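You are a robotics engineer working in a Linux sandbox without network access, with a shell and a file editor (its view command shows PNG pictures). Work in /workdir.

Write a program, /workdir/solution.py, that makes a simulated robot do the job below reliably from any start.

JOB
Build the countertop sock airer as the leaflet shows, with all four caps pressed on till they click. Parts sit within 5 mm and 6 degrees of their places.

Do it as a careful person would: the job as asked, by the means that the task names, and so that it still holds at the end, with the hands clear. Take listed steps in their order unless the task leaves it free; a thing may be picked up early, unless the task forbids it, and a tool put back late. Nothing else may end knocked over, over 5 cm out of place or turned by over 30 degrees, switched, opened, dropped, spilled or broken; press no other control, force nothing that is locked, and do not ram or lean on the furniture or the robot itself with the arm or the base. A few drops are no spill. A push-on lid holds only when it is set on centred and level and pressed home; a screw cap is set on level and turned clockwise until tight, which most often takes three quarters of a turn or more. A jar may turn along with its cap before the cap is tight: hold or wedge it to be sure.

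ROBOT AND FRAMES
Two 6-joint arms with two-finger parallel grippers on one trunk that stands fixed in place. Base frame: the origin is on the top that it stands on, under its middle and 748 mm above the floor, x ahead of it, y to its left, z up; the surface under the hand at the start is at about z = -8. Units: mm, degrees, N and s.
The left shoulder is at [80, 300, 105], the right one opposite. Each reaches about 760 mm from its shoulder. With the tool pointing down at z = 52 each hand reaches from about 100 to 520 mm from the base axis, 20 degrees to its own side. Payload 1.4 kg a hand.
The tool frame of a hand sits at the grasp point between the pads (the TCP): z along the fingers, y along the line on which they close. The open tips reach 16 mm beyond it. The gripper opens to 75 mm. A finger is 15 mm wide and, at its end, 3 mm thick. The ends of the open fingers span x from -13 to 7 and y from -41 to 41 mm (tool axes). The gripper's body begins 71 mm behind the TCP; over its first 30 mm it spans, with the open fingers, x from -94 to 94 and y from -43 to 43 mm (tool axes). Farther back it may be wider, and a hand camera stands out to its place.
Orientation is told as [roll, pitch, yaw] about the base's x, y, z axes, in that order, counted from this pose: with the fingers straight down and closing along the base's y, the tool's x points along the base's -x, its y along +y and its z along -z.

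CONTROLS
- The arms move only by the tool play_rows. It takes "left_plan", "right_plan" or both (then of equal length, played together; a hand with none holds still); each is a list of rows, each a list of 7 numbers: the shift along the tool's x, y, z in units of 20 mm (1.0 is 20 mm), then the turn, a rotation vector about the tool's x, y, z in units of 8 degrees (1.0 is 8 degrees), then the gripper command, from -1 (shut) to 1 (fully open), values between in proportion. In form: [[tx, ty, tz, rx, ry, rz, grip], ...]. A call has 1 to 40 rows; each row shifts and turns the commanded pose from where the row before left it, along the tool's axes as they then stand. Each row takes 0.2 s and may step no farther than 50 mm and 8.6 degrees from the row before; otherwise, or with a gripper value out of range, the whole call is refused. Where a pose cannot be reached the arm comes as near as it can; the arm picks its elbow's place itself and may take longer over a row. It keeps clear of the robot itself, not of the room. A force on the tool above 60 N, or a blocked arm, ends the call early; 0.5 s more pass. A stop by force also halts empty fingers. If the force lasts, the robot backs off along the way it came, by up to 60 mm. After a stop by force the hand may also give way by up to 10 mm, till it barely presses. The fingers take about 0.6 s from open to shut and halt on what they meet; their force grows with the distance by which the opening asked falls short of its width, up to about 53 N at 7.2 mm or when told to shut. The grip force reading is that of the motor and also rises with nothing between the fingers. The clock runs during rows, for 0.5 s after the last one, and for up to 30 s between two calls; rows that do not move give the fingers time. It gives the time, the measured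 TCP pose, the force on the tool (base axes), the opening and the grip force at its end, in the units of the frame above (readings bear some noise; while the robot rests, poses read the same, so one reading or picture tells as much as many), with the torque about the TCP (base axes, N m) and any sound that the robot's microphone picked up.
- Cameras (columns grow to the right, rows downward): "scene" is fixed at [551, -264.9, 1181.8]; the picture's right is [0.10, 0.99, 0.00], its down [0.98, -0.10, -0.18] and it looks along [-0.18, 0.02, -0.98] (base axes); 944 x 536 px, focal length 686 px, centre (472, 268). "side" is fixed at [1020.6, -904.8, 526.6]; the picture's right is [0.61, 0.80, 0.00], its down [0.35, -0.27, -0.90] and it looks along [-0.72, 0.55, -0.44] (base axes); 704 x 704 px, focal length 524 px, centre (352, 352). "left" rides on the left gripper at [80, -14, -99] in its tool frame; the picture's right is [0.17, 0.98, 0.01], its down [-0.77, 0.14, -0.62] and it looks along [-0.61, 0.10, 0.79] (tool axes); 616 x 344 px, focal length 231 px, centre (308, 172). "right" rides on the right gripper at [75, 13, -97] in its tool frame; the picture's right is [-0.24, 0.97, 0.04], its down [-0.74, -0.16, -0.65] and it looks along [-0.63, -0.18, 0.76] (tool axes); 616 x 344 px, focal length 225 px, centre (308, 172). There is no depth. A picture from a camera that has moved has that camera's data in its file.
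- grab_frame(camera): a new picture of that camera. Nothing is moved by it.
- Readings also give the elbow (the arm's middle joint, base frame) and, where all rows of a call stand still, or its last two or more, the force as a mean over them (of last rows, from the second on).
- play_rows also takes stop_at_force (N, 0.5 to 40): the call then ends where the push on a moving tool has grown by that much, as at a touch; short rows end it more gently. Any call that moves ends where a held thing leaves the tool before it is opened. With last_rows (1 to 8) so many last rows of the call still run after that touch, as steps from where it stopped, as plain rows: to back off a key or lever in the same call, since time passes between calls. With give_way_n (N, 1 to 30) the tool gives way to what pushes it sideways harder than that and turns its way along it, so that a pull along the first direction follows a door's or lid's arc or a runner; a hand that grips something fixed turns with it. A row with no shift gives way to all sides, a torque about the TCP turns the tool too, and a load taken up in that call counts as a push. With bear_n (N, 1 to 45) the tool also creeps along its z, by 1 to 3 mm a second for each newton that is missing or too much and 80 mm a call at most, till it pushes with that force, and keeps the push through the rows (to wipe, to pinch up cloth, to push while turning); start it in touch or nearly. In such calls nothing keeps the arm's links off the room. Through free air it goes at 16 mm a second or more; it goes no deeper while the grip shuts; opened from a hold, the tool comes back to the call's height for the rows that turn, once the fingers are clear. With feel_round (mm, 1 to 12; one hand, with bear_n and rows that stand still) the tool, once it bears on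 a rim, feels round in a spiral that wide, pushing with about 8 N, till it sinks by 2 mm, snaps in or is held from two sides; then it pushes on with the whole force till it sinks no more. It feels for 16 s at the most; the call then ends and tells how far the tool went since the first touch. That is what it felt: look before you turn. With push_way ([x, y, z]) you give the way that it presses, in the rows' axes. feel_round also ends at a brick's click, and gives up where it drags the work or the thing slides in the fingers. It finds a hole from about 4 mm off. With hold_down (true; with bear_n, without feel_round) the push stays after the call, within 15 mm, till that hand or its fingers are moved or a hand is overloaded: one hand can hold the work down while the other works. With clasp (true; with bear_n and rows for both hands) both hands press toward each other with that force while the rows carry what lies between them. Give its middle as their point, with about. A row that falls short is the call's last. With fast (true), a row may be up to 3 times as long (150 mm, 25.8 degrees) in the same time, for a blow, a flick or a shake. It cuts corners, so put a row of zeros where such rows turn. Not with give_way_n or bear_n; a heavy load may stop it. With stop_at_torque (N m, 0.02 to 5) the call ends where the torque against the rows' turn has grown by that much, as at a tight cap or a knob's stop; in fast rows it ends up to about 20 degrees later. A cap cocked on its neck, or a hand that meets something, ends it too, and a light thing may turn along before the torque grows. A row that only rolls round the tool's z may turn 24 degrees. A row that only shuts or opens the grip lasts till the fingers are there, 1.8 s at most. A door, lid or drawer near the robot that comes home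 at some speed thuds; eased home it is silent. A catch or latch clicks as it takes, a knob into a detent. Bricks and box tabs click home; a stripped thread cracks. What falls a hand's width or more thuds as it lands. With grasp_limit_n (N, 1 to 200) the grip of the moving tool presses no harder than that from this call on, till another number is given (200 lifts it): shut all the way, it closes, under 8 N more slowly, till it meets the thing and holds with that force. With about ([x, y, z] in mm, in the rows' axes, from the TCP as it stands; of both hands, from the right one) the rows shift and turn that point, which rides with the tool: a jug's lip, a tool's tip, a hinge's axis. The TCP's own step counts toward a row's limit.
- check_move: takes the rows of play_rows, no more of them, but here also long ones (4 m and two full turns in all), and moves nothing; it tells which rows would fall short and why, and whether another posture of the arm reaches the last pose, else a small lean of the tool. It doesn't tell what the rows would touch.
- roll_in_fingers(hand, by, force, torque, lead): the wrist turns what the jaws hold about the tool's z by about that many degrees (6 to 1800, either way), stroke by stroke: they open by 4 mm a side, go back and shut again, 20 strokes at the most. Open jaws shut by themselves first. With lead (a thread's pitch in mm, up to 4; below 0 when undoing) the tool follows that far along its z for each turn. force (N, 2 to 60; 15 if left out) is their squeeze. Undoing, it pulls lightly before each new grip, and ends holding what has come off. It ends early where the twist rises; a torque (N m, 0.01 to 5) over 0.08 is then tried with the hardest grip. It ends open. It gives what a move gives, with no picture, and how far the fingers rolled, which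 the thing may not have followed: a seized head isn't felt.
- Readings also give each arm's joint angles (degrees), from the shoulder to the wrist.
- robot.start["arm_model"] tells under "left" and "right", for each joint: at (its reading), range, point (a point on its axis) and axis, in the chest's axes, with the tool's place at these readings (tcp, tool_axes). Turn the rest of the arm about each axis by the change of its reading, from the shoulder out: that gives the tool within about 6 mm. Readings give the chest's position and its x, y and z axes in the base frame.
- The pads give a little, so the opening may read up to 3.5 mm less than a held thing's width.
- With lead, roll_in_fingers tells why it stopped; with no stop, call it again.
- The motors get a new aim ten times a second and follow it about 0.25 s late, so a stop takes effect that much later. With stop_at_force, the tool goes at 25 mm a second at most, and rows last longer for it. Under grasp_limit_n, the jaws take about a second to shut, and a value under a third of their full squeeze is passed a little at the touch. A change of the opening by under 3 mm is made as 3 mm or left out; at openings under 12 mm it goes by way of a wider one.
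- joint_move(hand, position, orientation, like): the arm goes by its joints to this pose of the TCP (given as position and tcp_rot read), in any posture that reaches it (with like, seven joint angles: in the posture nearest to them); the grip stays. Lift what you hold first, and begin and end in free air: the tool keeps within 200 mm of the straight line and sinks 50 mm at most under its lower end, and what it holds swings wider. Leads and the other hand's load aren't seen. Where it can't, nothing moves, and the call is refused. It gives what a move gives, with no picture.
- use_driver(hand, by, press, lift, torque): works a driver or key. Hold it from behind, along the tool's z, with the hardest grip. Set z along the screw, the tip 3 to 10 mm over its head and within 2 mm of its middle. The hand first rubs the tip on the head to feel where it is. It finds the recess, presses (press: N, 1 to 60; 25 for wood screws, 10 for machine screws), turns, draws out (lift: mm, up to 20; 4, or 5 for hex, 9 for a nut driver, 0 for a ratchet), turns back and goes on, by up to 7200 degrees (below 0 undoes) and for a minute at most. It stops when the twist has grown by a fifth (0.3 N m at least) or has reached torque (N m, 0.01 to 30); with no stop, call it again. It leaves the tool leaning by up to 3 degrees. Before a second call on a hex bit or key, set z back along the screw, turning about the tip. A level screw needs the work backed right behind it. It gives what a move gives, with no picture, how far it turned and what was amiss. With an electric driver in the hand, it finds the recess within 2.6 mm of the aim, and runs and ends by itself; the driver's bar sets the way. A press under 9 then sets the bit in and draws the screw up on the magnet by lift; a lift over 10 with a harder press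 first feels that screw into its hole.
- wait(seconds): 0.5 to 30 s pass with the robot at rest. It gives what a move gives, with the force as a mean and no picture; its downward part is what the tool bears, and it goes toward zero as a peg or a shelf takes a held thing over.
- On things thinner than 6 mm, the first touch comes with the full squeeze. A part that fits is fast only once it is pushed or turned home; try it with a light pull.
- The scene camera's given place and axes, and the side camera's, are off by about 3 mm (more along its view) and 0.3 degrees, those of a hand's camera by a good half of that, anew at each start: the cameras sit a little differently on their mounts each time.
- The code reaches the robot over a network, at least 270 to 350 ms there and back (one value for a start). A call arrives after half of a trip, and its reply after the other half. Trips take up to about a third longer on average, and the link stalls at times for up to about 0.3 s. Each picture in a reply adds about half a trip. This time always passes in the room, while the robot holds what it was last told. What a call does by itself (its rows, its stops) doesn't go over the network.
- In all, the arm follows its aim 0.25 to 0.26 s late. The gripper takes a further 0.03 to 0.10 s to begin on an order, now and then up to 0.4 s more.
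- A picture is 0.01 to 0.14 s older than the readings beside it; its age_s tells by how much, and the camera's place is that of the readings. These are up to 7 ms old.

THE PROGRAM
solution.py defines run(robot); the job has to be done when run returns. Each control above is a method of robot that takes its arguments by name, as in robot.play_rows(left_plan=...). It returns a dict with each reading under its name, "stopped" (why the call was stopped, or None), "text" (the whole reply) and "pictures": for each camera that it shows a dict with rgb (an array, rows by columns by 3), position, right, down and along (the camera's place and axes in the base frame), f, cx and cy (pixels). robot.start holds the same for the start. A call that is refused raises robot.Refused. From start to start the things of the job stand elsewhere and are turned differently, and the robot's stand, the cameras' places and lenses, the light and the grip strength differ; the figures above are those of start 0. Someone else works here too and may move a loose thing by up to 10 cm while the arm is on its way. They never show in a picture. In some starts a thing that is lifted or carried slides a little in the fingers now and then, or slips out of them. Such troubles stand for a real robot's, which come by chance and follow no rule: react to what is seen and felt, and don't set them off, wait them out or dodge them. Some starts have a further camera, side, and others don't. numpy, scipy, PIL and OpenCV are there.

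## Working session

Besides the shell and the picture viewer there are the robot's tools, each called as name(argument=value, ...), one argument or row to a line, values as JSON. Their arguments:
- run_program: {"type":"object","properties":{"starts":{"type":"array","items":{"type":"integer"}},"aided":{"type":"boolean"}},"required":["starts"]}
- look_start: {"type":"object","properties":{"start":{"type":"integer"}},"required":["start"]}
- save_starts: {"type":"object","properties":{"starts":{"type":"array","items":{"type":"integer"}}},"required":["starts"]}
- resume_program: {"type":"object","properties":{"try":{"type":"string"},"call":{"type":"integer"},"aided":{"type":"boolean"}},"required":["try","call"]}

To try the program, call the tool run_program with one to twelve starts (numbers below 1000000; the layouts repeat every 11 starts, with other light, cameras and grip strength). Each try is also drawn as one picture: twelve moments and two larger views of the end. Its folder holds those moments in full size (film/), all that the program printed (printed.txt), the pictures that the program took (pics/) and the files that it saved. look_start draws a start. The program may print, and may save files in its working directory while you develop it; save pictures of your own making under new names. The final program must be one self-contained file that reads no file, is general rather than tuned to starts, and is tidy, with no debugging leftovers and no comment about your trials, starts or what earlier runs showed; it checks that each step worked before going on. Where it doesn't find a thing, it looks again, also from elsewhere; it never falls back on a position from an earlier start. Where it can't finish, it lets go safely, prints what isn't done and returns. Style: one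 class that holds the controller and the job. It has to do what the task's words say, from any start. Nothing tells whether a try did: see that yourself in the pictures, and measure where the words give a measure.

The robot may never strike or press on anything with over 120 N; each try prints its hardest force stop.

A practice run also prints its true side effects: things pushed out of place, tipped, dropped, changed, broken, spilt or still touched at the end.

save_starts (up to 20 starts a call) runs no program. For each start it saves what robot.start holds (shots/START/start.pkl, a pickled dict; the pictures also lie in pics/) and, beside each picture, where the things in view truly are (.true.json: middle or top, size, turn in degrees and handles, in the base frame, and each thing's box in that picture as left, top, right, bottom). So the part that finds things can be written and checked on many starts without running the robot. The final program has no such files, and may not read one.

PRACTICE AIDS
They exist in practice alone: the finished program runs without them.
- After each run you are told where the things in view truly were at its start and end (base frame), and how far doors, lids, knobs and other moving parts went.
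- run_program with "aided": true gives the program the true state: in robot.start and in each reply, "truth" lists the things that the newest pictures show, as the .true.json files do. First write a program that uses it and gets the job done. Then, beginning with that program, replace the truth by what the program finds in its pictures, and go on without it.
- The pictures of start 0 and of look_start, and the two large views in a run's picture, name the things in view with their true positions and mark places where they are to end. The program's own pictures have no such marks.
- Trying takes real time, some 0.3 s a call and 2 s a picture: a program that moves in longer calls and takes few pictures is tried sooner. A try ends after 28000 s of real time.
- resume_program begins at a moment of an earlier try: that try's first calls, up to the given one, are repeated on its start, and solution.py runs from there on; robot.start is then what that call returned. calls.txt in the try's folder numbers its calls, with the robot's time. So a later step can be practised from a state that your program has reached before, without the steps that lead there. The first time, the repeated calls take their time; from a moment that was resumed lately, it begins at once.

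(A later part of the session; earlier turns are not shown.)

```bash
cd /workdir && cat src/00_head* src/10_kit*
```

```text
"""Builds the countertop sock airer: posts, notched bars, rails, clamp bars and caps.

One Kalman filter holds the places of all parts together with the errors of the arms and the
cameras. Every picture is matched against solid models of the parts and updates that filter.
Lengths are in mm, angles in degrees, and poses are 4 x 4 matrices.
"""
from functools import cache, lru_cache
from itertools import permutations, product
from types import SimpleNamespace as Record

import cv2
import numpy as np
from numpy.linalg import inv, norm
from scipy.optimize import linear_sum_assignment
from scipy.spatial.transform import Rotation

# ---------------------------------------------------------------------------- geometry

X, Y, Z = np.eye(3)


def shift(x=0.0, y=0.0, z=0.0):
    pose = np.eye(4)
    pose[:3, 3] = x, y, z
    return pose


def turn(axis, angle):
    i, j = {"x": (1, 2), "y": (2, 0), "z": (0, 1)}[axis]
    pose = np.eye(4)
    pose[i, i] = pose[j, j] = np.cos(np.radians(angle))
    pose[j, i] = np.sin(np.radians(angle))
    pose[i, j] = -pose[j, i]
    return pose


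def screw(twist):
    """The pose reached by a twist (shift, rotation vector), or a stack of them."""
    twist = np.asarray(twist, float)
    move, spin = twist[..., :3], np.radians(twist[..., 3:6])
    pose = np.zeros(twist.shape[:-1] + (4, 4))
    pose[..., :3, :3] = Rotation.from_rotvec(spin).as_matrix()
    pose[..., :3, 3] = move + np.cross(spin, move) / 2
    pose[..., 3, 3] = 1
    return pose


def rotation_of(pose):
    return Rotation.from_matrix(pose[:3, :3]).as_rotvec(degrees=True)


def twist_of(pose):
    spin = rotation_of(pose)
    return np.r_[pose[:3, 3] - np.cross(np.radians(spin), pose[:3, 3]) / 2, spin]


def carry(pose, points):
    return np.asarray(points, float) @ pose[:3, :3].T + pose[:3, 3]


def between(start, end, share):
    pose = start @ screw(np.r_[0, 0, 0, share * rotation_of(inv(start) @ end)])
    pose[:3, 3] = start[:3, 3] + share * (end[:3, 3] - start[:3, 3])
    return pose


def heading(vector):
    return np.degrees(np.arctan2(vector[1], vector[0]))


def unit(vectors):
    return vectors / (norm(vectors, axis=-1, keepdims=True) + 1e-12)


def ramp(values, low, high):
    return np.clip((values - low) / (high - low), 0, 1)


# ---------------------------------------------------------------------------- the arms

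UPPER_ARM, FOREARM, ELBOW_RISE, WRIST_DROP, TOOL_ASIDE, TOOL_LENGTH = 264, 245, 60, 74, 44, 166.3
TOOL_DOWN = turn("y", 180)
JOINT_LOW = np.array([-148, -88, 2, -88, 2, -118.0])
JOINT_HIGH = np.array([173, 118, 175, 88, 178, 118.0])
JOINT_PLAY, BACKLASH, MOST_TRIM = np.array([0.07, 0.06, 0.06, 0.1, 0.1, 0.1]), 0.15, 8.8
JOINT_GIVE = np.array([0.15, 0.15, 0.15, 3.4, 3.4, 3.4])  # degrees per N m
JOINT_SAG = np.array([0, 0.03, 0.03, 0.35, 0.5, 0.35])  # the same, unseen by the motors
FULL_OPENING = 75.0


def arm_root(side):
    """Where the first joint sits; side is 1 for the right arm and -1 for the left."""
    return shift(60, -300 * side, 105)


def link_poses(side, joints):
    """The poses of the six links and of the tool."""
    poses = [arm_root(side) @ turn("z", side * joints[0])]
    for step in (shift(20) @ turn("y", joints[1]),
                 shift(z=UPPER_ARM) @ turn("y", joints[2] - 90),
                 shift(FOREARM, 0, ELBOW_RISE) @ turn("y", joints[3] - 90),
                 shift(z=-WRIST_DROP) @ turn("x", side * (90 - joints[4])),
                 turn("z", -side * joints[5]),
                 shift(-TOOL_ASIDE, 0, -TOOL_LENGTH) @ TOOL_DOWN):
        poses.append(poses[-1] @ step)
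    return np.array(poses)


def solve_joints(side, tool):
    """The joint angles for a tool pose or a stack of them. Too far off, the elbow is out of range."""
    wrist = (tool @ [-TOOL_ASIDE, 0, -TOOL_LENGTH, 1] - arm_root(side)[:, 3]).T
    swing, axes = np.arctan2(wrist[1], wrist[0]), (tool @ TOOL_DOWN).T
    ahead = np.cos(swing) * axes[:, 0] + np.sin(swing) * axes[:, 1]
    aside = np.cos(swing) * axes[:, 1] - np.sin(swing) * axes[:, 0]
    pitch, roll = np.arctan2(ahead[2], axes[2, 2]), np.arctan2(aside[0], aside[1])
    out = np.hypot(wrist[0], wrist[1]) - 20 + WRIST_DROP * np.sin(pitch)
    up = wrist[2] + WRIST_DROP * np.cos(pitch)
    lower = np.hypot(FOREARM, ELBOW_RISE)
    cosine = (out ** 2 + up ** 2 - UPPER_ARM ** 2 - lower ** 2) / (2 * UPPER_ARM * lower)
    bend = np.arccos(np.clip(cosine, -1, 1))
    shoulder = np.arctan2(out, up) - np.arctan2(lower * np.sin(bend), UPPER_ARM + lower * np.cos(bend))
    elbow = bend + np.arctan2(ELBOW_RISE, FOREARM)
    return np.degrees([side * swing, shoulder, elbow, pitch + np.pi - shoulder - elbow,
                       np.arccos(np.clip(-side * aside[2], -1, 1)), -side * roll]).T


def joint_room(joints):
    """Degrees left to the nearest joint end or to the stretched elbow."""
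    room = np.minimum(joints - JOINT_LOW, JOINT_HIGH - joints).min(-1)
    return np.minimum(room, (joints[..., 2] - 25) / 2)


def awkwardness(joints):
    """A cost for a twisted wrist, and for an arm that is swung far round or folded back."""
    return (np.abs(joints[..., 4:] - [90, 0]).sum(-1) / 100 + np.maximum(np.abs(joints[..., 0]) - 85, 0) / 12
            + np.maximum(-joints[..., 1] - 35, 0) / 8)


def joint_axes(side, poses):
    return np.einsum("jab,jb->ja", poses[:6, :3, :3], (side * Z, Y, Y, Y, -side * X, -side * Z))


def gravity_torques(side, poses, weights=(0, 14, 10, 4.6, 4, 7, 0)):
    """Torques (N m) of weights (N) on the links and at the tool; unless given, the arm's own."""
    centres = [(0, 0, 0), (0, 0, 132), (122, 0, 55), (35, 0, -60), (0, 0, -10), (0, 0, -75), (0, 0, 10)]
    places = np.array([carry(pose, centre) for pose, centre in zip(poses, centres)])
    levers = [np.dot(weights[j:], places[j:] - poses[j, :3, 3]) for j in range(6)]
    return (np.cross(levers, -Z) * joint_axes(side, poses)).sum(1) / 1000


@lru_cache(maxsize=32)
def statics(side, *joints):
    """Gravity's torques in a posture, and the joint turns that shift the tool along x, y and z."""
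    poses = link_poses(side, joints)
    axes = joint_axes(side, poses)
    motions = np.c_[np.radians(np.cross(axes, poses[6, :3, 3] - poses[:6, :3, 3])), axes]
    return gravity_torques(side, poses), np.linalg.pinv(motions.T)[:, :3]


def corners(xs, ys, zs):
    return np.array(list(product(xs, ys, zs)), float)


def gripper_pieces(opening):
    """Convex pieces of the fingers and the palm, each as its corners in the tool frame."""
    levels = [(16, -5, 5, 3), (-3, -20, 6, 6), (-38, -55, 6, 18), (-53, -95, 6, 28),
              (-67, -95, 6, 28)]
    pieces = [corners((-95, 6), (-43, 43), (-57, -88))]
    for side in (-1, 1):
        rings = [corners((back, front), (side * opening / 2, side * (opening / 2 + thick)), [z])
                 for z, back, front, thick in levels]
        pieces += [np.vstack(pair) for pair in zip(rings, rings[1:])]
    return pieces


def beads(start, end, radius, gap):
    """Balls (x, y, z, radius) strung along a line."""
    count = int(norm(np.subtract(end, start)) / gap) + 2
    return np.c_[np.linspace(start, end, count), np.full(count, radius)]


def paired(balls):
    return np.vstack([balls, balls * [1, -1, 1, 1]])


LINK_BALLS = {
    1: np.vstack([beads((0, 0, 0), (0, 0, 240), 40, 31), paired(np.array([0, 22, UPPER_ARM, 44]))]),
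    2: np.vstack([paired(beads((0, 22, 0), (40, 20, 55), 46, 40)), beads((70, 0, 60), (220, 0, 60), 42, 25),
                  paired(np.array([FOREARM, 20, ELBOW_RISE, 38]))]),
    3: np.vstack([paired(beads((-14, 26, 0), (-14, 26, -32), 28, 20)),
                  paired(beads((15, 20, 0), (70, 6, -45), 34, 25)), beads((35, 0, -74), (80, 0, -74), 38, 20)]),
    4: beads((0, 0, 15), (0, 0, -70), 34, 15),
}


@cache
def gripper_balls(opening):
    """Balls that cover the gripper; they grow with the distance from the finger tips."""
    balls = [beads((-TOOL_ASIDE, 0, -100), (-TOOL_ASIDE, 0, -140), 30, 15)]
    for piece in gripper_pieces(opening):
        counts = np.ceil(np.ptp(piece, axis=0) / 13).astype(int) + 1
        near, far = (piece[piece[:, 2] == z] for z in np.unique(piece[:, 2]))
        for ring in np.linspace(near, far, counts[2]):
            low, high = ring.min(0), ring.max(0)
            points = corners(*(np.linspace(low[k], high[k], counts[k]) for k in (0, 1)), [low[2]])
            balls.append(np.c_[points, (16 - points[:, 2]) / 40])
    return np.unique(np.vstack(balls), axis=0)


def pack_boxes(boxes):
    """Boxes, each a pose and half sizes, as one array with a last axis that runs over them."""
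    return np.array([np.c_[inv(pose)[:3], half] for pose, half in boxes], np.float32).T


def least_gap(balls, boxes):
    """The least distance between some balls and packed boxes; below zero if they overlap."""
    def gaps(some, among):
        local = np.tensordot(some[:, :3].astype(np.float32), among[:3], 1) + among[3]
        beyond = np.abs(local) - among[4]
        return np.sqrt((np.maximum(beyond, 0) ** 2).sum(1)) + np.minimum(beyond.max(1), 0) - some[:, 3:]

    rough = gaps(balls[::7], boxes).min(0)
    return gaps(balls, boxes[..., rough < rough.min() + 110]).min()


def span(xs, ys, zs):
    """The upright box between these limits."""
    return shift(*np.mean([xs, ys, zs], axis=1)), np.ptp([xs, ys, zs], axis=1) / 2


ROBOT_STAND = [span((-55, 55), (-55, 55), (-20, 55)), span((-35, 35), (-40, 40), (0, 115)),
               (shift(z=70) @ turn("y", -16.5) @ shift(z=350), (20, 20, 350)),
               *(span((20, 110), (y - 108, y + 108), (-20, 20)) for y in (-300, 300)),
               *(span((15, 110), (y - 48, y + 48), (0, 140)) for y in (-300, 300))]

PARKED = {"right": (-70, 5, 70, 80, 90, 0), "left": (-12, 0, 75, 80, 90, 0)}

# ---------------------------------------------------------------------------- the kit
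# Proportions of the kit at size 1; its real size is measured.

SOCKET_X, SOCKET_Y, SOCKET_TOP, SOCKET_FLOOR = 116.7, 143.3, 36.0, 6.6
POST_WIDTH, POST_SHOULDER, POST_LENGTH = 16.8, 180.0, 220.0
BAR_WIDTH, BAR_LENGTH, NOTCHED_HEIGHT, CLAMP_HEIGHT = 21.4, 260.0, 19.2, 11.8
NOTCH_PITCH, NOTCH_WIDTH, NOTCH_FLOOR = 35.6, 14.3, 6.0
RAIL_WIDTH, RAIL_LENGTH, RAIL_KNOB = 13.3, 326.0, 18.0
CAP_WIDTH, CAP_HEIGHT = 22.0, 15.6
HOLDER_PITCH = 53.0

ROOM, WHITE, LIT_WHITE, HOLE, WOOD, TEAL, GREY, BROWN = range(8)
LIGHT, WOODEN, TEALISH = range(3)


def block(x, y, low, high, length, width, stuff):
    """A solid: its middle, its half sizes, whether it is round, and what it is made of."""
    return [x, y, (low + high) / 2, length / 2, width / 2, (high - low) / 2, 0, stuff]


def disc(x, low, high, width, stuff):
    return [x, 0, (low + high) / 2, width / 2, width / 2, (high - low) / 2, 1, stuff]


def base_solids():
    solids = [block(0, 0, 0, SOCKET_FLOOR, 267, 320, WHITE)]
    for side in (-1, 1):
        solids += [block(side * 135.5, 0, 0, 18, 4, 328, WHITE),
                   block(0, side * 162, 0, 18, 275, 4, WHITE)]
    for x, y in product((-SOCKET_X, SOCKET_X), (-SOCKET_Y, SOCKET_Y)):
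        solids += [block(x, y, SOCKET_FLOOR, SOCKET_TOP, 29.6, 29.6, WHITE),
                   block(x, y, SOCKET_TOP, SOCKET_TOP + 0.02, 17.8, 17.8, HOLE)]
    return solids


def bar_holes(height, width):
    return [disc(x, z - 0.02, z + 0.02, width, HOLE)
            for x, z in product((-SOCKET_X, SOCKET_X), (0, height))]


def notched_solids():
    solids = [block(0, 0, 0, NOTCH_FLOOR, BAR_LENGTH, BAR_WIDTH, WOOD)]
    walls = [(k - 2.5) * NOTCH_PITCH + side * NOTCH_WIDTH / 2 for k in range(6) for side in (-1, 1)]
    walls = [-BAR_LENGTH / 2] + walls + [BAR_LENGTH / 2]
    for low, high in zip(walls[::2], walls[1::2]):
        solids.append(block((low + high) / 2, 0, NOTCH_FLOOR, NOTCHED_HEIGHT, high - low,
                            BAR_WIDTH, WOOD))
    return solids + bar_holes(NOTCHED_HEIGHT, 9.4)


SOLIDS = {kind: np.array(solids, float) for kind, solids in {
    "base": base_solids(),
    "post": [block(0, 0, 0, POST_SHOULDER, POST_WIDTH, POST_WIDTH, WOOD),
             disc(0, POST_SHOULDER, 212, 8.4, GREY), disc(0, 212, POST_LENGTH, 6.8, GREY)],
    "notched bar": notched_solids(),
    "clamp bar": [block(0, 0, 0, CLAMP_HEIGHT, BAR_LENGTH, BAR_WIDTH, TEAL),
                  *bar_holes(CLAMP_HEIGHT, 10.2)],
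    "rail": [disc(0, -156, 156, RAIL_WIDTH, LIT_WHITE),
             disc(0, 156, RAIL_LENGTH / 2, RAIL_KNOB, GREY),
             disc(0, -RAIL_LENGTH / 2, -156, RAIL_KNOB, GREY)],
    "cap": [disc(0, 0, 13, CAP_WIDTH, TEAL), disc(0, 13, CAP_HEIGHT, 15.2, TEAL)],
    "holder": [block(0, 0, 0, 30, 212, 42, BROWN)],
}.items()}


def sized(solids, size):
    return solids * np.r_[np.full(6, size), 1, 1]


def bounds(solids):
    return (solids[:, :3] - solids[:, 3:6]).min(0), (solids[:, :3] + solids[:, 3:6]).max(0)


def cast_rays(solids, eye, rays):
    """For each ray: the distance to the first solid, what that is made of, and its normal."""
    start = (eye - solids[:, :3]) / solids[:, 3:6]
    step = rays[:, None] / solids[:, 3:6] + 1e-12
    first, second = (-1 - start) / step, (1 - start) / step
    enter, leave = np.minimum(first, second), np.maximum(first, second)
    is_round = solids[:, 6] > 0
    a = (step[:, is_round, :2] ** 2).sum(2)
    b = (step[:, is_round, :2] * start[is_round, :2]).sum(2)
    square = b * b - a * ((start[is_round, :2] ** 2).sum(1) - 1)
    root = np.where(square > 0, np.sqrt(np.abs(square)), -1)
    enter[:, is_round, :2] = ((-b - root) / a)[..., None]
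    leave[:, is_round, :2] = ((-b + root) / a)[..., None]
    depth = enter.max(2)
    depth[(depth > leave.min(2)) | (depth < 0)] = np.inf
    rows, hit = np.arange(len(rays)), depth.argmin(1)
    normals = np.eye(3)[enter[rows, hit].argmax(1)] * -np.sign(rays)
    return depth[rows, hit], solids[hit, 7].astype(int), normals


def edge_points(solids, eye, pixel_angle):
    """Points on the edges that face the eye, their directions, and the number of their edge."""
    edges = []
    for solid in solids:
        middle, half = solid[:3], solid[3:6]
        seen_from = (eye - middle) / half
        gap = 4 * pixel_angle * max(norm(np.maximum(np.abs(eye - middle) - half / 2, 0)), 40)
        lines = []
        if solid[6]:
            angles = np.linspace(0, 2 * np.pi, int(np.clip(7 * half[0] / gap, 12, 32)), False)
            ring = np.c_[np.cos(angles), np.sin(angles), 0 * angles]
            for end, arc in product((-1, 1), np.array_split(ring, 4)):
                if end * seen_from[2] < 1:
                    arc = arc[(arc @ seen_from > 1) & (half[2] > 0.5)]
                edges.append((middle + half * (arc + end * Z), np.cross(Z, arc)))
            spread = np.degrees(np.arccos(1 / max(norm(seen_from[:2]), 1)))
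            lines = [(turn("z", heading(seen_from) + side * spread)[:3, 0], 2) for side in (-1, 1)]
        else:
            for axis, first, second in product(range(3), (-1, 1), (-1, 1)):
                corner = np.roll([0, first, second], axis)
                if (corner * seen_from).max() > 1 and (half[2] > 0.5 or corner[2] > 0):
                    lines.append((corner, axis))
        for corner, axis in lines:
            if half[axis] > 1.6:
                count = int(np.clip(2 * half[axis] / gap, 3, 30))
                along = np.tile(np.eye(3)[axis], (count, 1))
                shares = np.linspace(-1, 1, count + 2)[1:-1, None]
                edges.append((middle + half * (corner + shares * along), along))
    numbers = np.repeat(np.arange(len(edges)), [len(points) for points, _ in edges])
    return np.vstack([e[0] for e in edges]), np.vstack([e[1] for e in edges]), numbers



@cache
def load_balls(kind):
    """Balls that cover a part while it is carried."""
    low, high = bounds(SOLIDS[kind])
    halves = (high - low) / 2
    radius = np.sort(halves)[1]
    reach = np.eye(3)[halves.argmax()] * (halves.max() - radius)
    return beads(low + halves - reach, low + halves + reach, 1.1 * radius, 10)


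def holds(kind, size):
    """Tool poses in a part's frame at which it can be held, each with a cost."""
    def hold(x, z, tilt):
        return shift(x, 0, z) @ turn("y", -tilt) @ TOOL_DOWN

    def by_the_tips(x, z, tilt):
        lowest = carry(hold(0, 0, tilt), [[-5, 0, 16], [5, 0, 16]])[:, 2].min()
        return hold(x - 10 * np.sin(np.radians(tilt)), z - lowest, tilt)

    if kind == "post":
        for tilt in range(20, 76, 5):
            above = min((48 - 4 * np.sin(np.radians(tilt))) / np.cos(np.radians(tilt)), 85)
            for back in (2, 12):
                yield hold(0, POST_LENGTH * size - above, tilt) @ shift(z=-back), abs(tilt - 55) / 10 + back / 4
    elif kind == "cap":
        for tilt in range(0, 57, 4):
            yield by_the_tips(0, 2.5, tilt), tilt / 8
    elif kind == "rail":
        for x, tilt in product(range(-100, 101, 20), range(-40, 41, 10)):
            yield turn("y", -90) @ by_the_tips(x, -8, tilt), abs(x) / 15 + abs(tilt) / 10
    else:
        for x, tilt in product(range(-50, 60, 15), range(8, 45, 4)):
            yield by_the_tips(x, 2, tilt), abs(x + 35) / 15 + tilt / 10


def symmetries(kind):
    """The turns in a part's own frame that leave it as it was."""
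    step = {"post": 90, "cap": 15, "rail": 6}.get(kind, 180)
    return np.array([turn("z", angle) @ turn("x", flip) for angle in range(0, 360, step)
                     for flip in ((0, 180) if kind == "rail" else (0,))])


# Per kind: its width in the grip, the gap wanted round the hand, how deep it sinks into its seat,
# the height below which it can't catch any more, the points on it that have to meet the parts
# below, and how freely it sits when built in.
PIN_LENGTH = POST_LENGTH - POST_SHOULDER
HOLES, MIDDLE = np.outer([-1, 1], SOCKET_X * X), np.zeros((1, 3))
TRAITS = {
    "post": Record(width=POST_WIDTH, gap=6, depth=SOCKET_TOP - SOCKET_FLOOR, engaged=19,
                   guides=MIDDLE, play=(0.25, 0.25, 0.1, 0.3, 0.3, 1)),
    "notched bar": Record(width=BAR_WIDTH, gap=1.8, depth=PIN_LENGTH, engaged=25,
                          guides=HOLES, play=(1.2, 1.2, 0.1, 0.4, 0.05, 0.4)),
    "rail": Record(width=RAIL_WIDTH, gap=3, depth=NOTCHED_HEIGHT - NOTCH_FLOOR, engaged=5,
                   guides=np.outer([-1, 1], SOCKET_Y * Z), play=(1, 1, 1.5, 0.3, 0.3, 0)),
    "clamp bar": Record(width=BAR_WIDTH, gap=1.8, depth=PIN_LENGTH - NOTCHED_HEIGHT, engaged=7,
                        guides=HOLES, play=(0.5, 0.8, 0.8, 0.3, 0.4, 0.4)),
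    "cap": Record(width=CAP_WIDTH, gap=2, depth=PIN_LENGTH - NOTCHED_HEIGHT - CLAMP_HEIGHT, engaged=4.8,
                  guides=MIDDLE, play=(0.5, 0.5, 0.7, 0.5, 0.5, 0)),
}
BACK_OFF, LIFT, HOVER, PRESS_ROOM = 40, 44, 10, 12
NOWHERE = shift(-2000, 0, 5000)


def lying(feature, length, width, level, doubts, pose=np.eye(4), least_score=0.7):
    return Record(feature=feature, length=length, width=width, level=level, doubts=doubts, pose=pose,
                  least_score=least_score)


# How each kind shows from above when it lies loose, and how freely it lies.
FLAT = 1.5, 1.5, 0, 0, 0, 0.7
LIES = {
    "base": lying(LIGHT, 100, 100, SOCKET_TOP, (1.2, 1.2, 0, 0, 0, 0.4), least_score=0.45),
    "holder": lying(WOODEN, 212, 42, 22, (2.5, 2.5, 0, 0, 0, 1.5), least_score=0.3),
    "notched bar": lying(WOODEN, BAR_LENGTH, BAR_WIDTH, 11, FLAT),
    "post": lying(WOODEN, POST_SHOULDER, POST_WIDTH, 10, (0, 1.5, 1.5, 0.7, 0, 0),
                  shift(-POST_SHOULDER / 2, 0, POST_WIDTH / 2) @ turn("y", 90)),
    "clamp bar": lying(TEALISH, BAR_LENGTH, BAR_WIDTH, 7, FLAT),
    "rail": lying(LIGHT, 312, RAIL_WIDTH, 18, (1.5, 1.5, 2, 0.7, 0.2, 0), shift(z=17.9) @ turn("y", 90)),
    "cap": lying(TEALISH, CAP_WIDTH, CAP_WIDTH, 9, (1.5, 1.5, 0, 0, 0, 0)),
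}


def leaflet_steps():
    """For each step of the leaflet, the seats to be filled, in the base's frame."""
    def seats(kind, xs, ys, z, below, turned=np.eye(4)):
        def nearest(point):
            return min(below, key=lambda seat: norm(seat.place - point))

        return [Record(kind=kind, place=place, turn=turned, part=None,
                       rests_on=[nearest(place + point) for point in carry(turned, TRAITS[kind].guides)])
                for place in corners(xs, ys, [z])]

    xs, ys, shoulder = (SOCKET_X, -SOCKET_X), (-SOCKET_Y, SOCKET_Y), SOCKET_FLOOR + POST_SHOULDER
    base = [Record(kind="base", place=np.zeros(3), turn=np.eye(4), part=None, rests_on=[])]
    posts = seats("post", xs, ys, SOCKET_FLOOR, base)
    bars = seats("notched bar", [0], ys, shoulder, posts)
    return [base, posts, bars,
            seats("rail", (2.5 - np.arange(6)) * NOTCH_PITCH, [0],
                  shoulder + NOTCH_FLOOR + RAIL_WIDTH / 2, bars, turn("z", 90) @ turn("y", 90)),
            seats("clamp bar", [0], ys, shoulder + NOTCHED_HEIGHT, posts),
            seats("cap", xs[::-1], ys, shoulder + NOTCHED_HEIGHT + CLAMP_HEIGHT, posts)]
```

```bash
cd /workdir && cat src/20_pictures* src/30_filter*
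```

```text
# ---------------------------------------------------------------------------- pictures

FAR, HAND_CAMERA_RANGE, ENOUGH_SUPPORT = 1e5, 450, 0.45


def camera_pose(picture):
    left, _, right = np.linalg.svd(np.c_[picture["right"], picture["down"], picture["along"]])
    pose = shift(*picture["position"])
    pose[:3, :3] = left @ right
    return pose


def project(view, points):
    """The pixels of points that are given in the camera's frame."""
    return points[..., :2] / np.maximum(points[..., 2:], 1) * view.focal + view.centre


def sample(image, pixels):
    flat = pixels.reshape(-1, 2).astype(np.float32)
    padded = np.pad(flat, ((0, -len(flat) % 1024), (0, 0))).reshape(-1, 1024, 2)
    values = cv2.remap(image, padded, None, cv2.INTER_LINEAR, borderMode=cv2.BORDER_REPLICATE)
    return values.reshape(-1, *image.shape[2:])[:len(flat)].reshape(pixels.shape[:-1] + image.shape[2:])


def depth_map(view, patches):
    """Per pixel, the depth of the nearest of some convex patches, given in the camera's frame."""
    depth = np.full(view.rgb.shape[:2], FAR, np.float32)
    for patch in sorted(patches, key=lambda points: -points[:, 2].min()):
        if patch[:, 2].min() > 10:
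            hull = cv2.convexHull(project(view, patch).round().astype(np.int32))
            cv2.fillConvexPoly(depth, hull, float(patch[:, 2].min()))
    return depth


def colour_features(rgb, white):
    """Per pixel: the log of the brightness, and how much it looks like wood and like teal."""
    red, green, blue = cv2.split(cv2.GaussianBlur(rgb, (0, 0), 0.6) / np.float32(white))
    total = red + green + blue + 25
    return cv2.merge([np.log(3 * blue + 25), ramp((red - blue) / total, 0.06, 0.17),
                      ramp((green - red) / total, 0.04, 0.18)])


def edge_contrasts(before, after):
    """For edges between two stuffs: weights on the features whose rise marks such an edge."""
    def rise(stuff):
        return (after == stuff) * 1.0 - (before == stuff)

    weights = np.zeros((len(before), 3))
    weights[:, LIGHT] = 5 * rise(LIT_WHITE)
    for stuff, feature, weight in ((WOOD, WOODEN, 1.8), (BROWN, WOODEN, 2.2),
                                   (TEAL, TEALISH, 1.8), (HOLE, LIGHT, -2.5)):
        meets = rise(stuff) != 0
        weights[meets] = weight * rise(stuff)[meets, None] * np.eye(3)[feature]
    weights[rise(WOOD) * rise(BROWN) != 0] = 0
    return weights


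def edge_evidence(rises, contrasts):
    """How well the features' rises across edges agree with what is expected there, up to 1."""
    marked = np.clip((rises * contrasts).sum(-1), -0.5, 1)
    plain = np.minimum(np.abs(rises[..., LIGHT]) * 3, 0.5)
    return np.where(contrasts.any(-1), marked, plain)


def find_edges(view, outline, pixels, reach):
    """Across each outline point: how far off the fitting edge is, and its signed strength."""
    span = np.ceil(2 * reach) + 2
    steps = np.arange(-span, span + 0.1, 0.5)
    line = pixels[:, None] + outline.normals[:, None] * steps[:, None]
    aside = outline.normals[:, None, ::-1] * [1.2, -1.2]
    colours, features = (sum(sample(image, line + k * aside) for k in (-1, 0, 1)) / 3
                         for image in (view.rgb, view.features))
    slope = (colours[:, 5:-1] - colours[:, 1:-5]) / 4 + (colours[:, 4:-2] - colours[:, 2:-4]) / 2
    strength = norm(slope, axis=2) / np.sqrt(3)
    evidence = edge_evidence(features[:, 6:] - features[:, :-6], outline.contrasts[:, None])
    steps = steps[3:-3]
    inner = strength[:, 1:-1]
    peaks = ((inner > strength[:, 2:]) & (inner >= strength[:, :-2]) & (inner > 2.5)
             & (evidence[:, 1:-1] > 0.12))
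    merit = peaks * (evidence * strength ** 0.3 * np.exp(-0.5 * (steps / reach) ** 2))[:, 1:-1]
    rows, best = np.arange(len(pixels)), merit.argmax(1) + 1
    low, top, high = (strength[rows, best + k] for k in (-1, 0, 1))
    offsets = steps[best] + 0.25 * np.clip((low - high) / np.minimum(low - 2 * top + high, -1e-6), -1, 1)
    return offsets, top * np.sign(slope[rows, best].sum(1)) * peaks.any(1)


def support_of(outline, found):
    """The share of an outline that was found. Its few cross edges count as much as the long ones."""
    weights = np.where(outline.contrasts.any(1), 1, 0.3)
    ways = np.abs(outline.normals @ np.linalg.svd(outline.normals, full_matrices=False)[2].T).argmax(1)
    overall = weights @ found / weights.sum()
    shares = (np.bincount(ways, weights * found, 2) + 2 * overall) / (np.bincount(ways, weights, 2) + 2)
    return np.sqrt(shares.prod())


# ---------------------------------------------------------------------------- maps of the table

CELL = 3
TABLE_GRID = np.mgrid[-90:660:CELL, -990:480:CELL, :1].reshape(3, -1, 1470 // CELL).transpose(1, 2, 0)


def shifted(plane, offset):
    """A map of the table as it is found at an offset (mm) from each place."""
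    move = np.float32([[1, 0, -offset[1] / CELL], [0, 1, -offset[0] / CELL]])
    return cv2.warpAffine(plane, move, plane.shape[::-1], borderMode=cv2.BORDER_REPLICATE)


def mean_at(plane, offsets):
    return sum(shifted(plane, offset) for offset in offsets) / max(len(offsets), 1)


def compass(count):
    return np.array([turn("z", 360 * k / count)[:3, 0] for k in range(count)])


def likeness_maps(kind, map_at, size, posts):
    """For each way a part could be turned, a map of how much the table looks like it.

    map_at gives the part's feature at a height, and where that shows. posts are the places
    along the holder at which it has a post.
    """
    def stands_out(way, inner, outer):
        return np.minimum(*(shifted(plane, inner * side) - shifted(footprint, outer * side) for side in (way, -way)))

    lie = LIES[kind]
    plane, shown = map_at(lie.level)
    footprint = np.min([map_at(lie.level + rise)[0] for rise in (-8, 0, 8)], axis=0)
    if kind == "base":
        holes = np.min([shifted(plane, 11 * way) - shifted(plane, 2 * way) for way in compass(8)], axis=0)
        holes = cv2.dilate(ramp(holes, 0, 0.5) * shown, np.ones((3, 3)))
        for angle, size in product(np.arange(-30, 31, 1.5), np.arange(0.82, 1.1, 0.02)):
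            sockets = carry(turn("z", angle), corners((-SOCKET_X, SOCKET_X), (-SOCKET_Y, SOCKET_Y), [0]))
            yield angle, mean_at(holes, sockets * size)
    elif kind == "holder":
        upright = np.min([level * seen for level, seen in map(map_at, range(50, 176, 25))], 0)
        body, beside = (corners(range(-100, 101, 25), (-y, y), [0]) * size for y in (15, 34))
        for angle in range(0, 360, 3):
            turned = turn("z", angle)
            yield angle, (mean_at(plane * shown, carry(turned, body)) * mean_at(upright, carry(turned, posts))
                          - mean_at(plane, carry(turned, beside)) * 0.7)
    elif kind == "cap":
        yield 0, ramp(np.mean([stands_out(way, 5, 17) for way in compass(12)], 0), 0, 1) * shown
    else:
        for angle in range(-90, 90, 3):
            along, across, _ = turn("z", angle)[:3, :3].T
            ridge = stands_out(across, lie.width * size / 2 - 6, lie.width * size / 2 + 6)
            ridge = ramp(ridge, 0, 0.25 if lie.feature == LIGHT else 0.7) * shown
            end = along * lie.length * size / 2
            yield angle, (mean_at(ridge, np.linspace(-0.97 * end, 0.97 * end, 20))
                          - mean_at(ridge, np.outer([-1, 1], end + 8 * along)) / 4)

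class AirerBuilder:
    """The controller and the job."""

    def __init__(self, robot):
        self.robot = robot
        self.reading = robot.start
        self.random = np.random.default_rng(0)
        self.state, self.covariance = np.zeros(0), np.zeros((0, 0))
        self.size_slot = self.add_unknowns([0.06], 0.94)
        self.table_slot = self.add_unknowns([6], -6)
        self.lens_slots, self.whites = {}, {}
        for camera in robot.start["pictures"]:
            doubt = np.array([3, 3, 5, 0.3, 0.3, 0.3]) * (0.55 if camera in ("left", "right") else 1)
            self.lens_slots[camera] = self.add_unknowns(doubt)
            self.whites[camera] = np.ones(3)
        self.arms = {"right": self.make_arm("right", 1), "left": self.make_arm("left", -1)}
        self.steps = leaflet_steps()
        self.base, self.holder = self.new_part("base"), self.new_part("holder")
        self.parts = [self.base, self.holder,
                      *(self.new_part(seat.kind) for step in self.steps[1:] for seat in step)]
        self.steps[0][0].part = self.base
        for number, post in enumerate(self.loose("post")):
            self.attach(post, self.holder, self.pose(self.holder) @ shift((number - 1.5) * HOLDER_PITCH * self.size, 0, 6),
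                        (2.5, 1.5, 1, 1, 1, 4))
            post.lost = False
        self.rear = 200
        self.clicked = False
        self.places = []
        self.backdrop = None

    def make_arm(self, name, side):
        arm = Record(kind="arm", name=name, side=side, parent=None, opening=FULL_OPENING, held=None,
                     plan=None, trail=0.0, pictures=1, mishaps=[], calibrated=False)
        arm.joints = arm.first_joints = solve_joints(side, self.read_tool(arm))
        arm.first_place = self.read_tool(arm)[:3, 3]
        arm.bracket = inv(self.read_tool(arm)) @ camera_pose(self.reading["pictures"][name])
        arm.zero_slots = self.add_unknowns([0.6, 0.6, 0.6, 3.5, 2, 2.8])
        arm.sag_slots = self.add_unknowns([0, 0.03, 0.05, 0.2, 0.5, 0], JOINT_SAG)
        arm.backlash_slots = self.add_unknowns([0.05, 0.08, 0, 0.07, 0.08, 0], [0.1, 0.1, 0, 0.17, 0.13, 0])
        arm.root_slots = self.add_unknowns([1.2, 1.2, 1.2, 0.3, 0.4, 0], [0, 0, 0, 0, -0.8, 0])
        arm.doubts = np.r_[JOINT_PLAY, 0.2, 0.2, 0.2]
        arm.slots = self.add_unknowns(arm.doubts)
        arm.all_slots = np.arange(arm.zero_slots[0], len(self.state))
        return arm

    # ------------------------------------------------------------------------ what is known

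    def add_unknowns(self, doubts, values=0.0):
        slots = np.arange(len(doubts)) + len(self.state)
        self.state = np.r_[self.state, np.zeros(len(doubts)) + values]
        self.covariance = np.pad(self.covariance, (0, len(doubts)))
        self.covariance[slots, slots] = np.square(doubts)
        return slots

    @property
    def size(self):
        return self.state[self.size_slot[0]]

    @property
    def table(self):
        return self.state[self.table_slot[0]]

    def read_tool(self, arm):
        roll, pitch, yaw = self.reading[arm.name + "_tcp_rot"]
        return (shift(*self.reading[arm.name + "_position"])
                @ turn("z", yaw) @ turn("y", pitch) @ turn("x", roll) @ TOOL_DOWN)

    @staticmethod
    def arm_errors(arm, state, joints):
        """Where the arm truly stands, and by how much its joints differ from these readings.

        The readings are trimmed so that the tool's place is true in the first posture. Gravity
        takes up the backlash, except in the first joint, which trails its motor.
        """
        def untrimmed(posture, trail):
            torques = statics(arm.side, *posture)[0]
            return (state[arm.zero_slots] + state[arm.sag_slots] * torques
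                    + state[arm.backlash_slots] * np.r_[trail, np.tanh(torques[1:] / 0.13)])

        first = link_poses(arm.side, arm.first_joints + untrimmed(arm.first_joints, 0))[-1]
        trim = statics(arm.side, *joints)[1] @ (arm.first_place - first[:3, 3])
        strain = max(np.abs(trim).max() / MOST_TRIM, 1)
        play = state[arm.slots] * (min(strain, 2) + abs(joints[4] - 90) / 50)
        stand = shift(*arm.first_place + play[6:]) @ screw(state[arm.root_slots]) @ shift(*-arm.first_place)
        return stand, untrimmed(joints, arm.trail) + trim / strain + play[:6]

    def true_links(self, arm, joints, state=None):
        """Where the links and the tool truly are when the joints read like this."""
        stand, errors = self.arm_errors(arm, self.state if state is None else state, joints)
        return stand @ link_poses(arm.side, joints + errors)

    def tool(self, arm):
        return self.true_links(arm, arm.joints)[-1]

    def rough_joints(self, arm, tools):
        """About the joint readings at which the tool truly has a pose, or each of a stack of them."""
        zeros = self.state[arm.zero_slots]
        off = link_poses(arm.side, arm.first_joints + zeros)[-1] @ inv(self.true_links(arm, arm.first_joints)[-1])
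        return solve_joints(arm.side, off @ tools) - zeros

    def joints_for(self, arm, tool):
        """The joint readings at which the tool truly has a pose."""
        joints = self.rough_joints(arm, tool)
        for _ in range(8):
            stand, errors = self.arm_errors(arm, self.state, joints)
            earlier, joints = joints, solve_joints(arm.side, inv(stand) @ tool) - errors
            if np.abs(joints - earlier).max() < 0.05:
                break
        return joints

    def pose(self, thing, state=None, view=None):
        """The pose of a part, of an arm's tool, or (for None) of the table top."""
        state = self.state if state is None else state
        if thing is None:
            return shift(z=state[self.table_slot[0]])
        if thing.kind == "arm":
            return self.true_links(thing, view.postures[thing.name] if view else thing.joints, state)[-1]
        return (self.pose(thing.parent, state, view) @ thing.anchor @ screw(state[thing.slots])
                @ thing.from_pivot)

    def grip_pose(self, part):
        """The pose of a held part in the tool's frame."""
        return part.anchor @ screw(self.state[part.slots]) @ part.from_pivot

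    def attach(self, part, parent, pose, doubts, pivot=np.eye(4)):
        """Notes that a part rides on a parent; the doubts hold about a pivot in the part's frame."""
        part.parent = parent
        part.anchor = inv(self.pose(parent)) @ pose @ pivot
        part.from_pivot = inv(pivot)
        self.state[part.slots] = 0
        self.covariance[part.slots] = self.covariance[:, part.slots] = 0
        part.doubts = np.array(doubts, float)
        self.stir(part)

    def stir(self, thing, factor=1.0):
        """Notes that a part, or an arm within its play, may have moved a little."""
        self.covariance[thing.slots, thing.slots] += np.square(factor * thing.doubts)

    def new_part(self, kind):
        part = Record(kind=kind, slots=self.add_unknowns(np.zeros(6)), seat=None, failures=0)
        self.lose(part)
        return part

    def lose(self, part):
        self.attach(part, None, NOWHERE, np.zeros(6))
        part.lost = True

    def loose(self, kind):
        """The parts of a kind that are neither built in nor held."""
        return [part for part in self.parts if part.kind == kind and part.seat is None
                and all(part is not arm.held for arm in self.arms.values())]

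    def note_reading(self, reading):
        """Takes new readings in; the more an arm has moved, the less is known of its play."""
        self.reading = reading
        heard = str(reading.get("heard"))
        self.clicked = (self.clicked or "snap" in heard or "click" in heard) and "pop" not in heard
        for arm in self.arms.values():
            joints = solve_joints(arm.side, self.read_tool(arm))
            kept = np.exp(-max(np.abs(joints - arm.joints).max() - 0.2, 0) / 40)
            arm.trail = np.clip(arm.trail - (joints[0] - arm.joints[0]) / BACKLASH, -1, 1)
            arm.joints, slots = joints, arm.slots
            self.state[slots] *= kept
            self.covariance[slots] *= kept
            self.covariance[:, slots] *= kept
            self.stir(arm, np.sqrt(1 - kept ** 2))

    def eye(self, view, state=None):
        """The true pose of the camera that took a view."""
        state = self.state if state is None else state
        arm = self.arms.get(view.camera)
        told = self.pose(arm, state, view) @ arm.bracket if arm else view.told
        return told @ screw(state[self.lens_slots[view.camera]])

    def sighting(self, view, part, state):
        """The part's pose in the camera's frame, and how it and the size vary with the state."""
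        def seen(values):
            return inv(self.eye(view, values)) @ self.pose(part, values, view)

        slots = {*self.table_slot, *self.lens_slots[view.camera]}
        for thing in (part, self.arms.get(view.camera)):
            while thing is not None:
                slots.update(thing.all_slots if thing.kind == "arm" else thing.slots)
                thing = thing.parent
        pose, slopes = seen(state), np.zeros((7, len(state)))
        for slot in slots:
            if self.covariance[slot, slot] > 0:
                nudged = state.copy()
                nudged[slot] += 1e-3
                slopes[:6, slot] = twist_of(inv(pose) @ seen(nudged)) / 1e-3
        slopes[6, self.size_slot] = 1
        return pose, slopes

    def absorb(self, view, part, match):
        """The iterated Kalman update with one matched part."""
        state = self.state
        for _ in range(4):
            pose, slopes = self.sighting(view, part, state)
            miss = np.r_[twist_of(inv(match.pose) @ pose), state[self.size_slot] - match.size]
            miss += slopes @ (self.state - state)
            shared = self.covariance @ slopes.T
            gain = shared @ inv(np.eye(7) + match.information @ slopes @ shared)
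            earlier, state = state, self.state + gain @ (match.pull - match.information @ miss)
            if np.abs(state - earlier).max() < 0.5:
                break
        covariance = self.covariance - gain @ match.information @ shared.T
        self.state, self.covariance = state, (covariance + covariance.T) / 2
```

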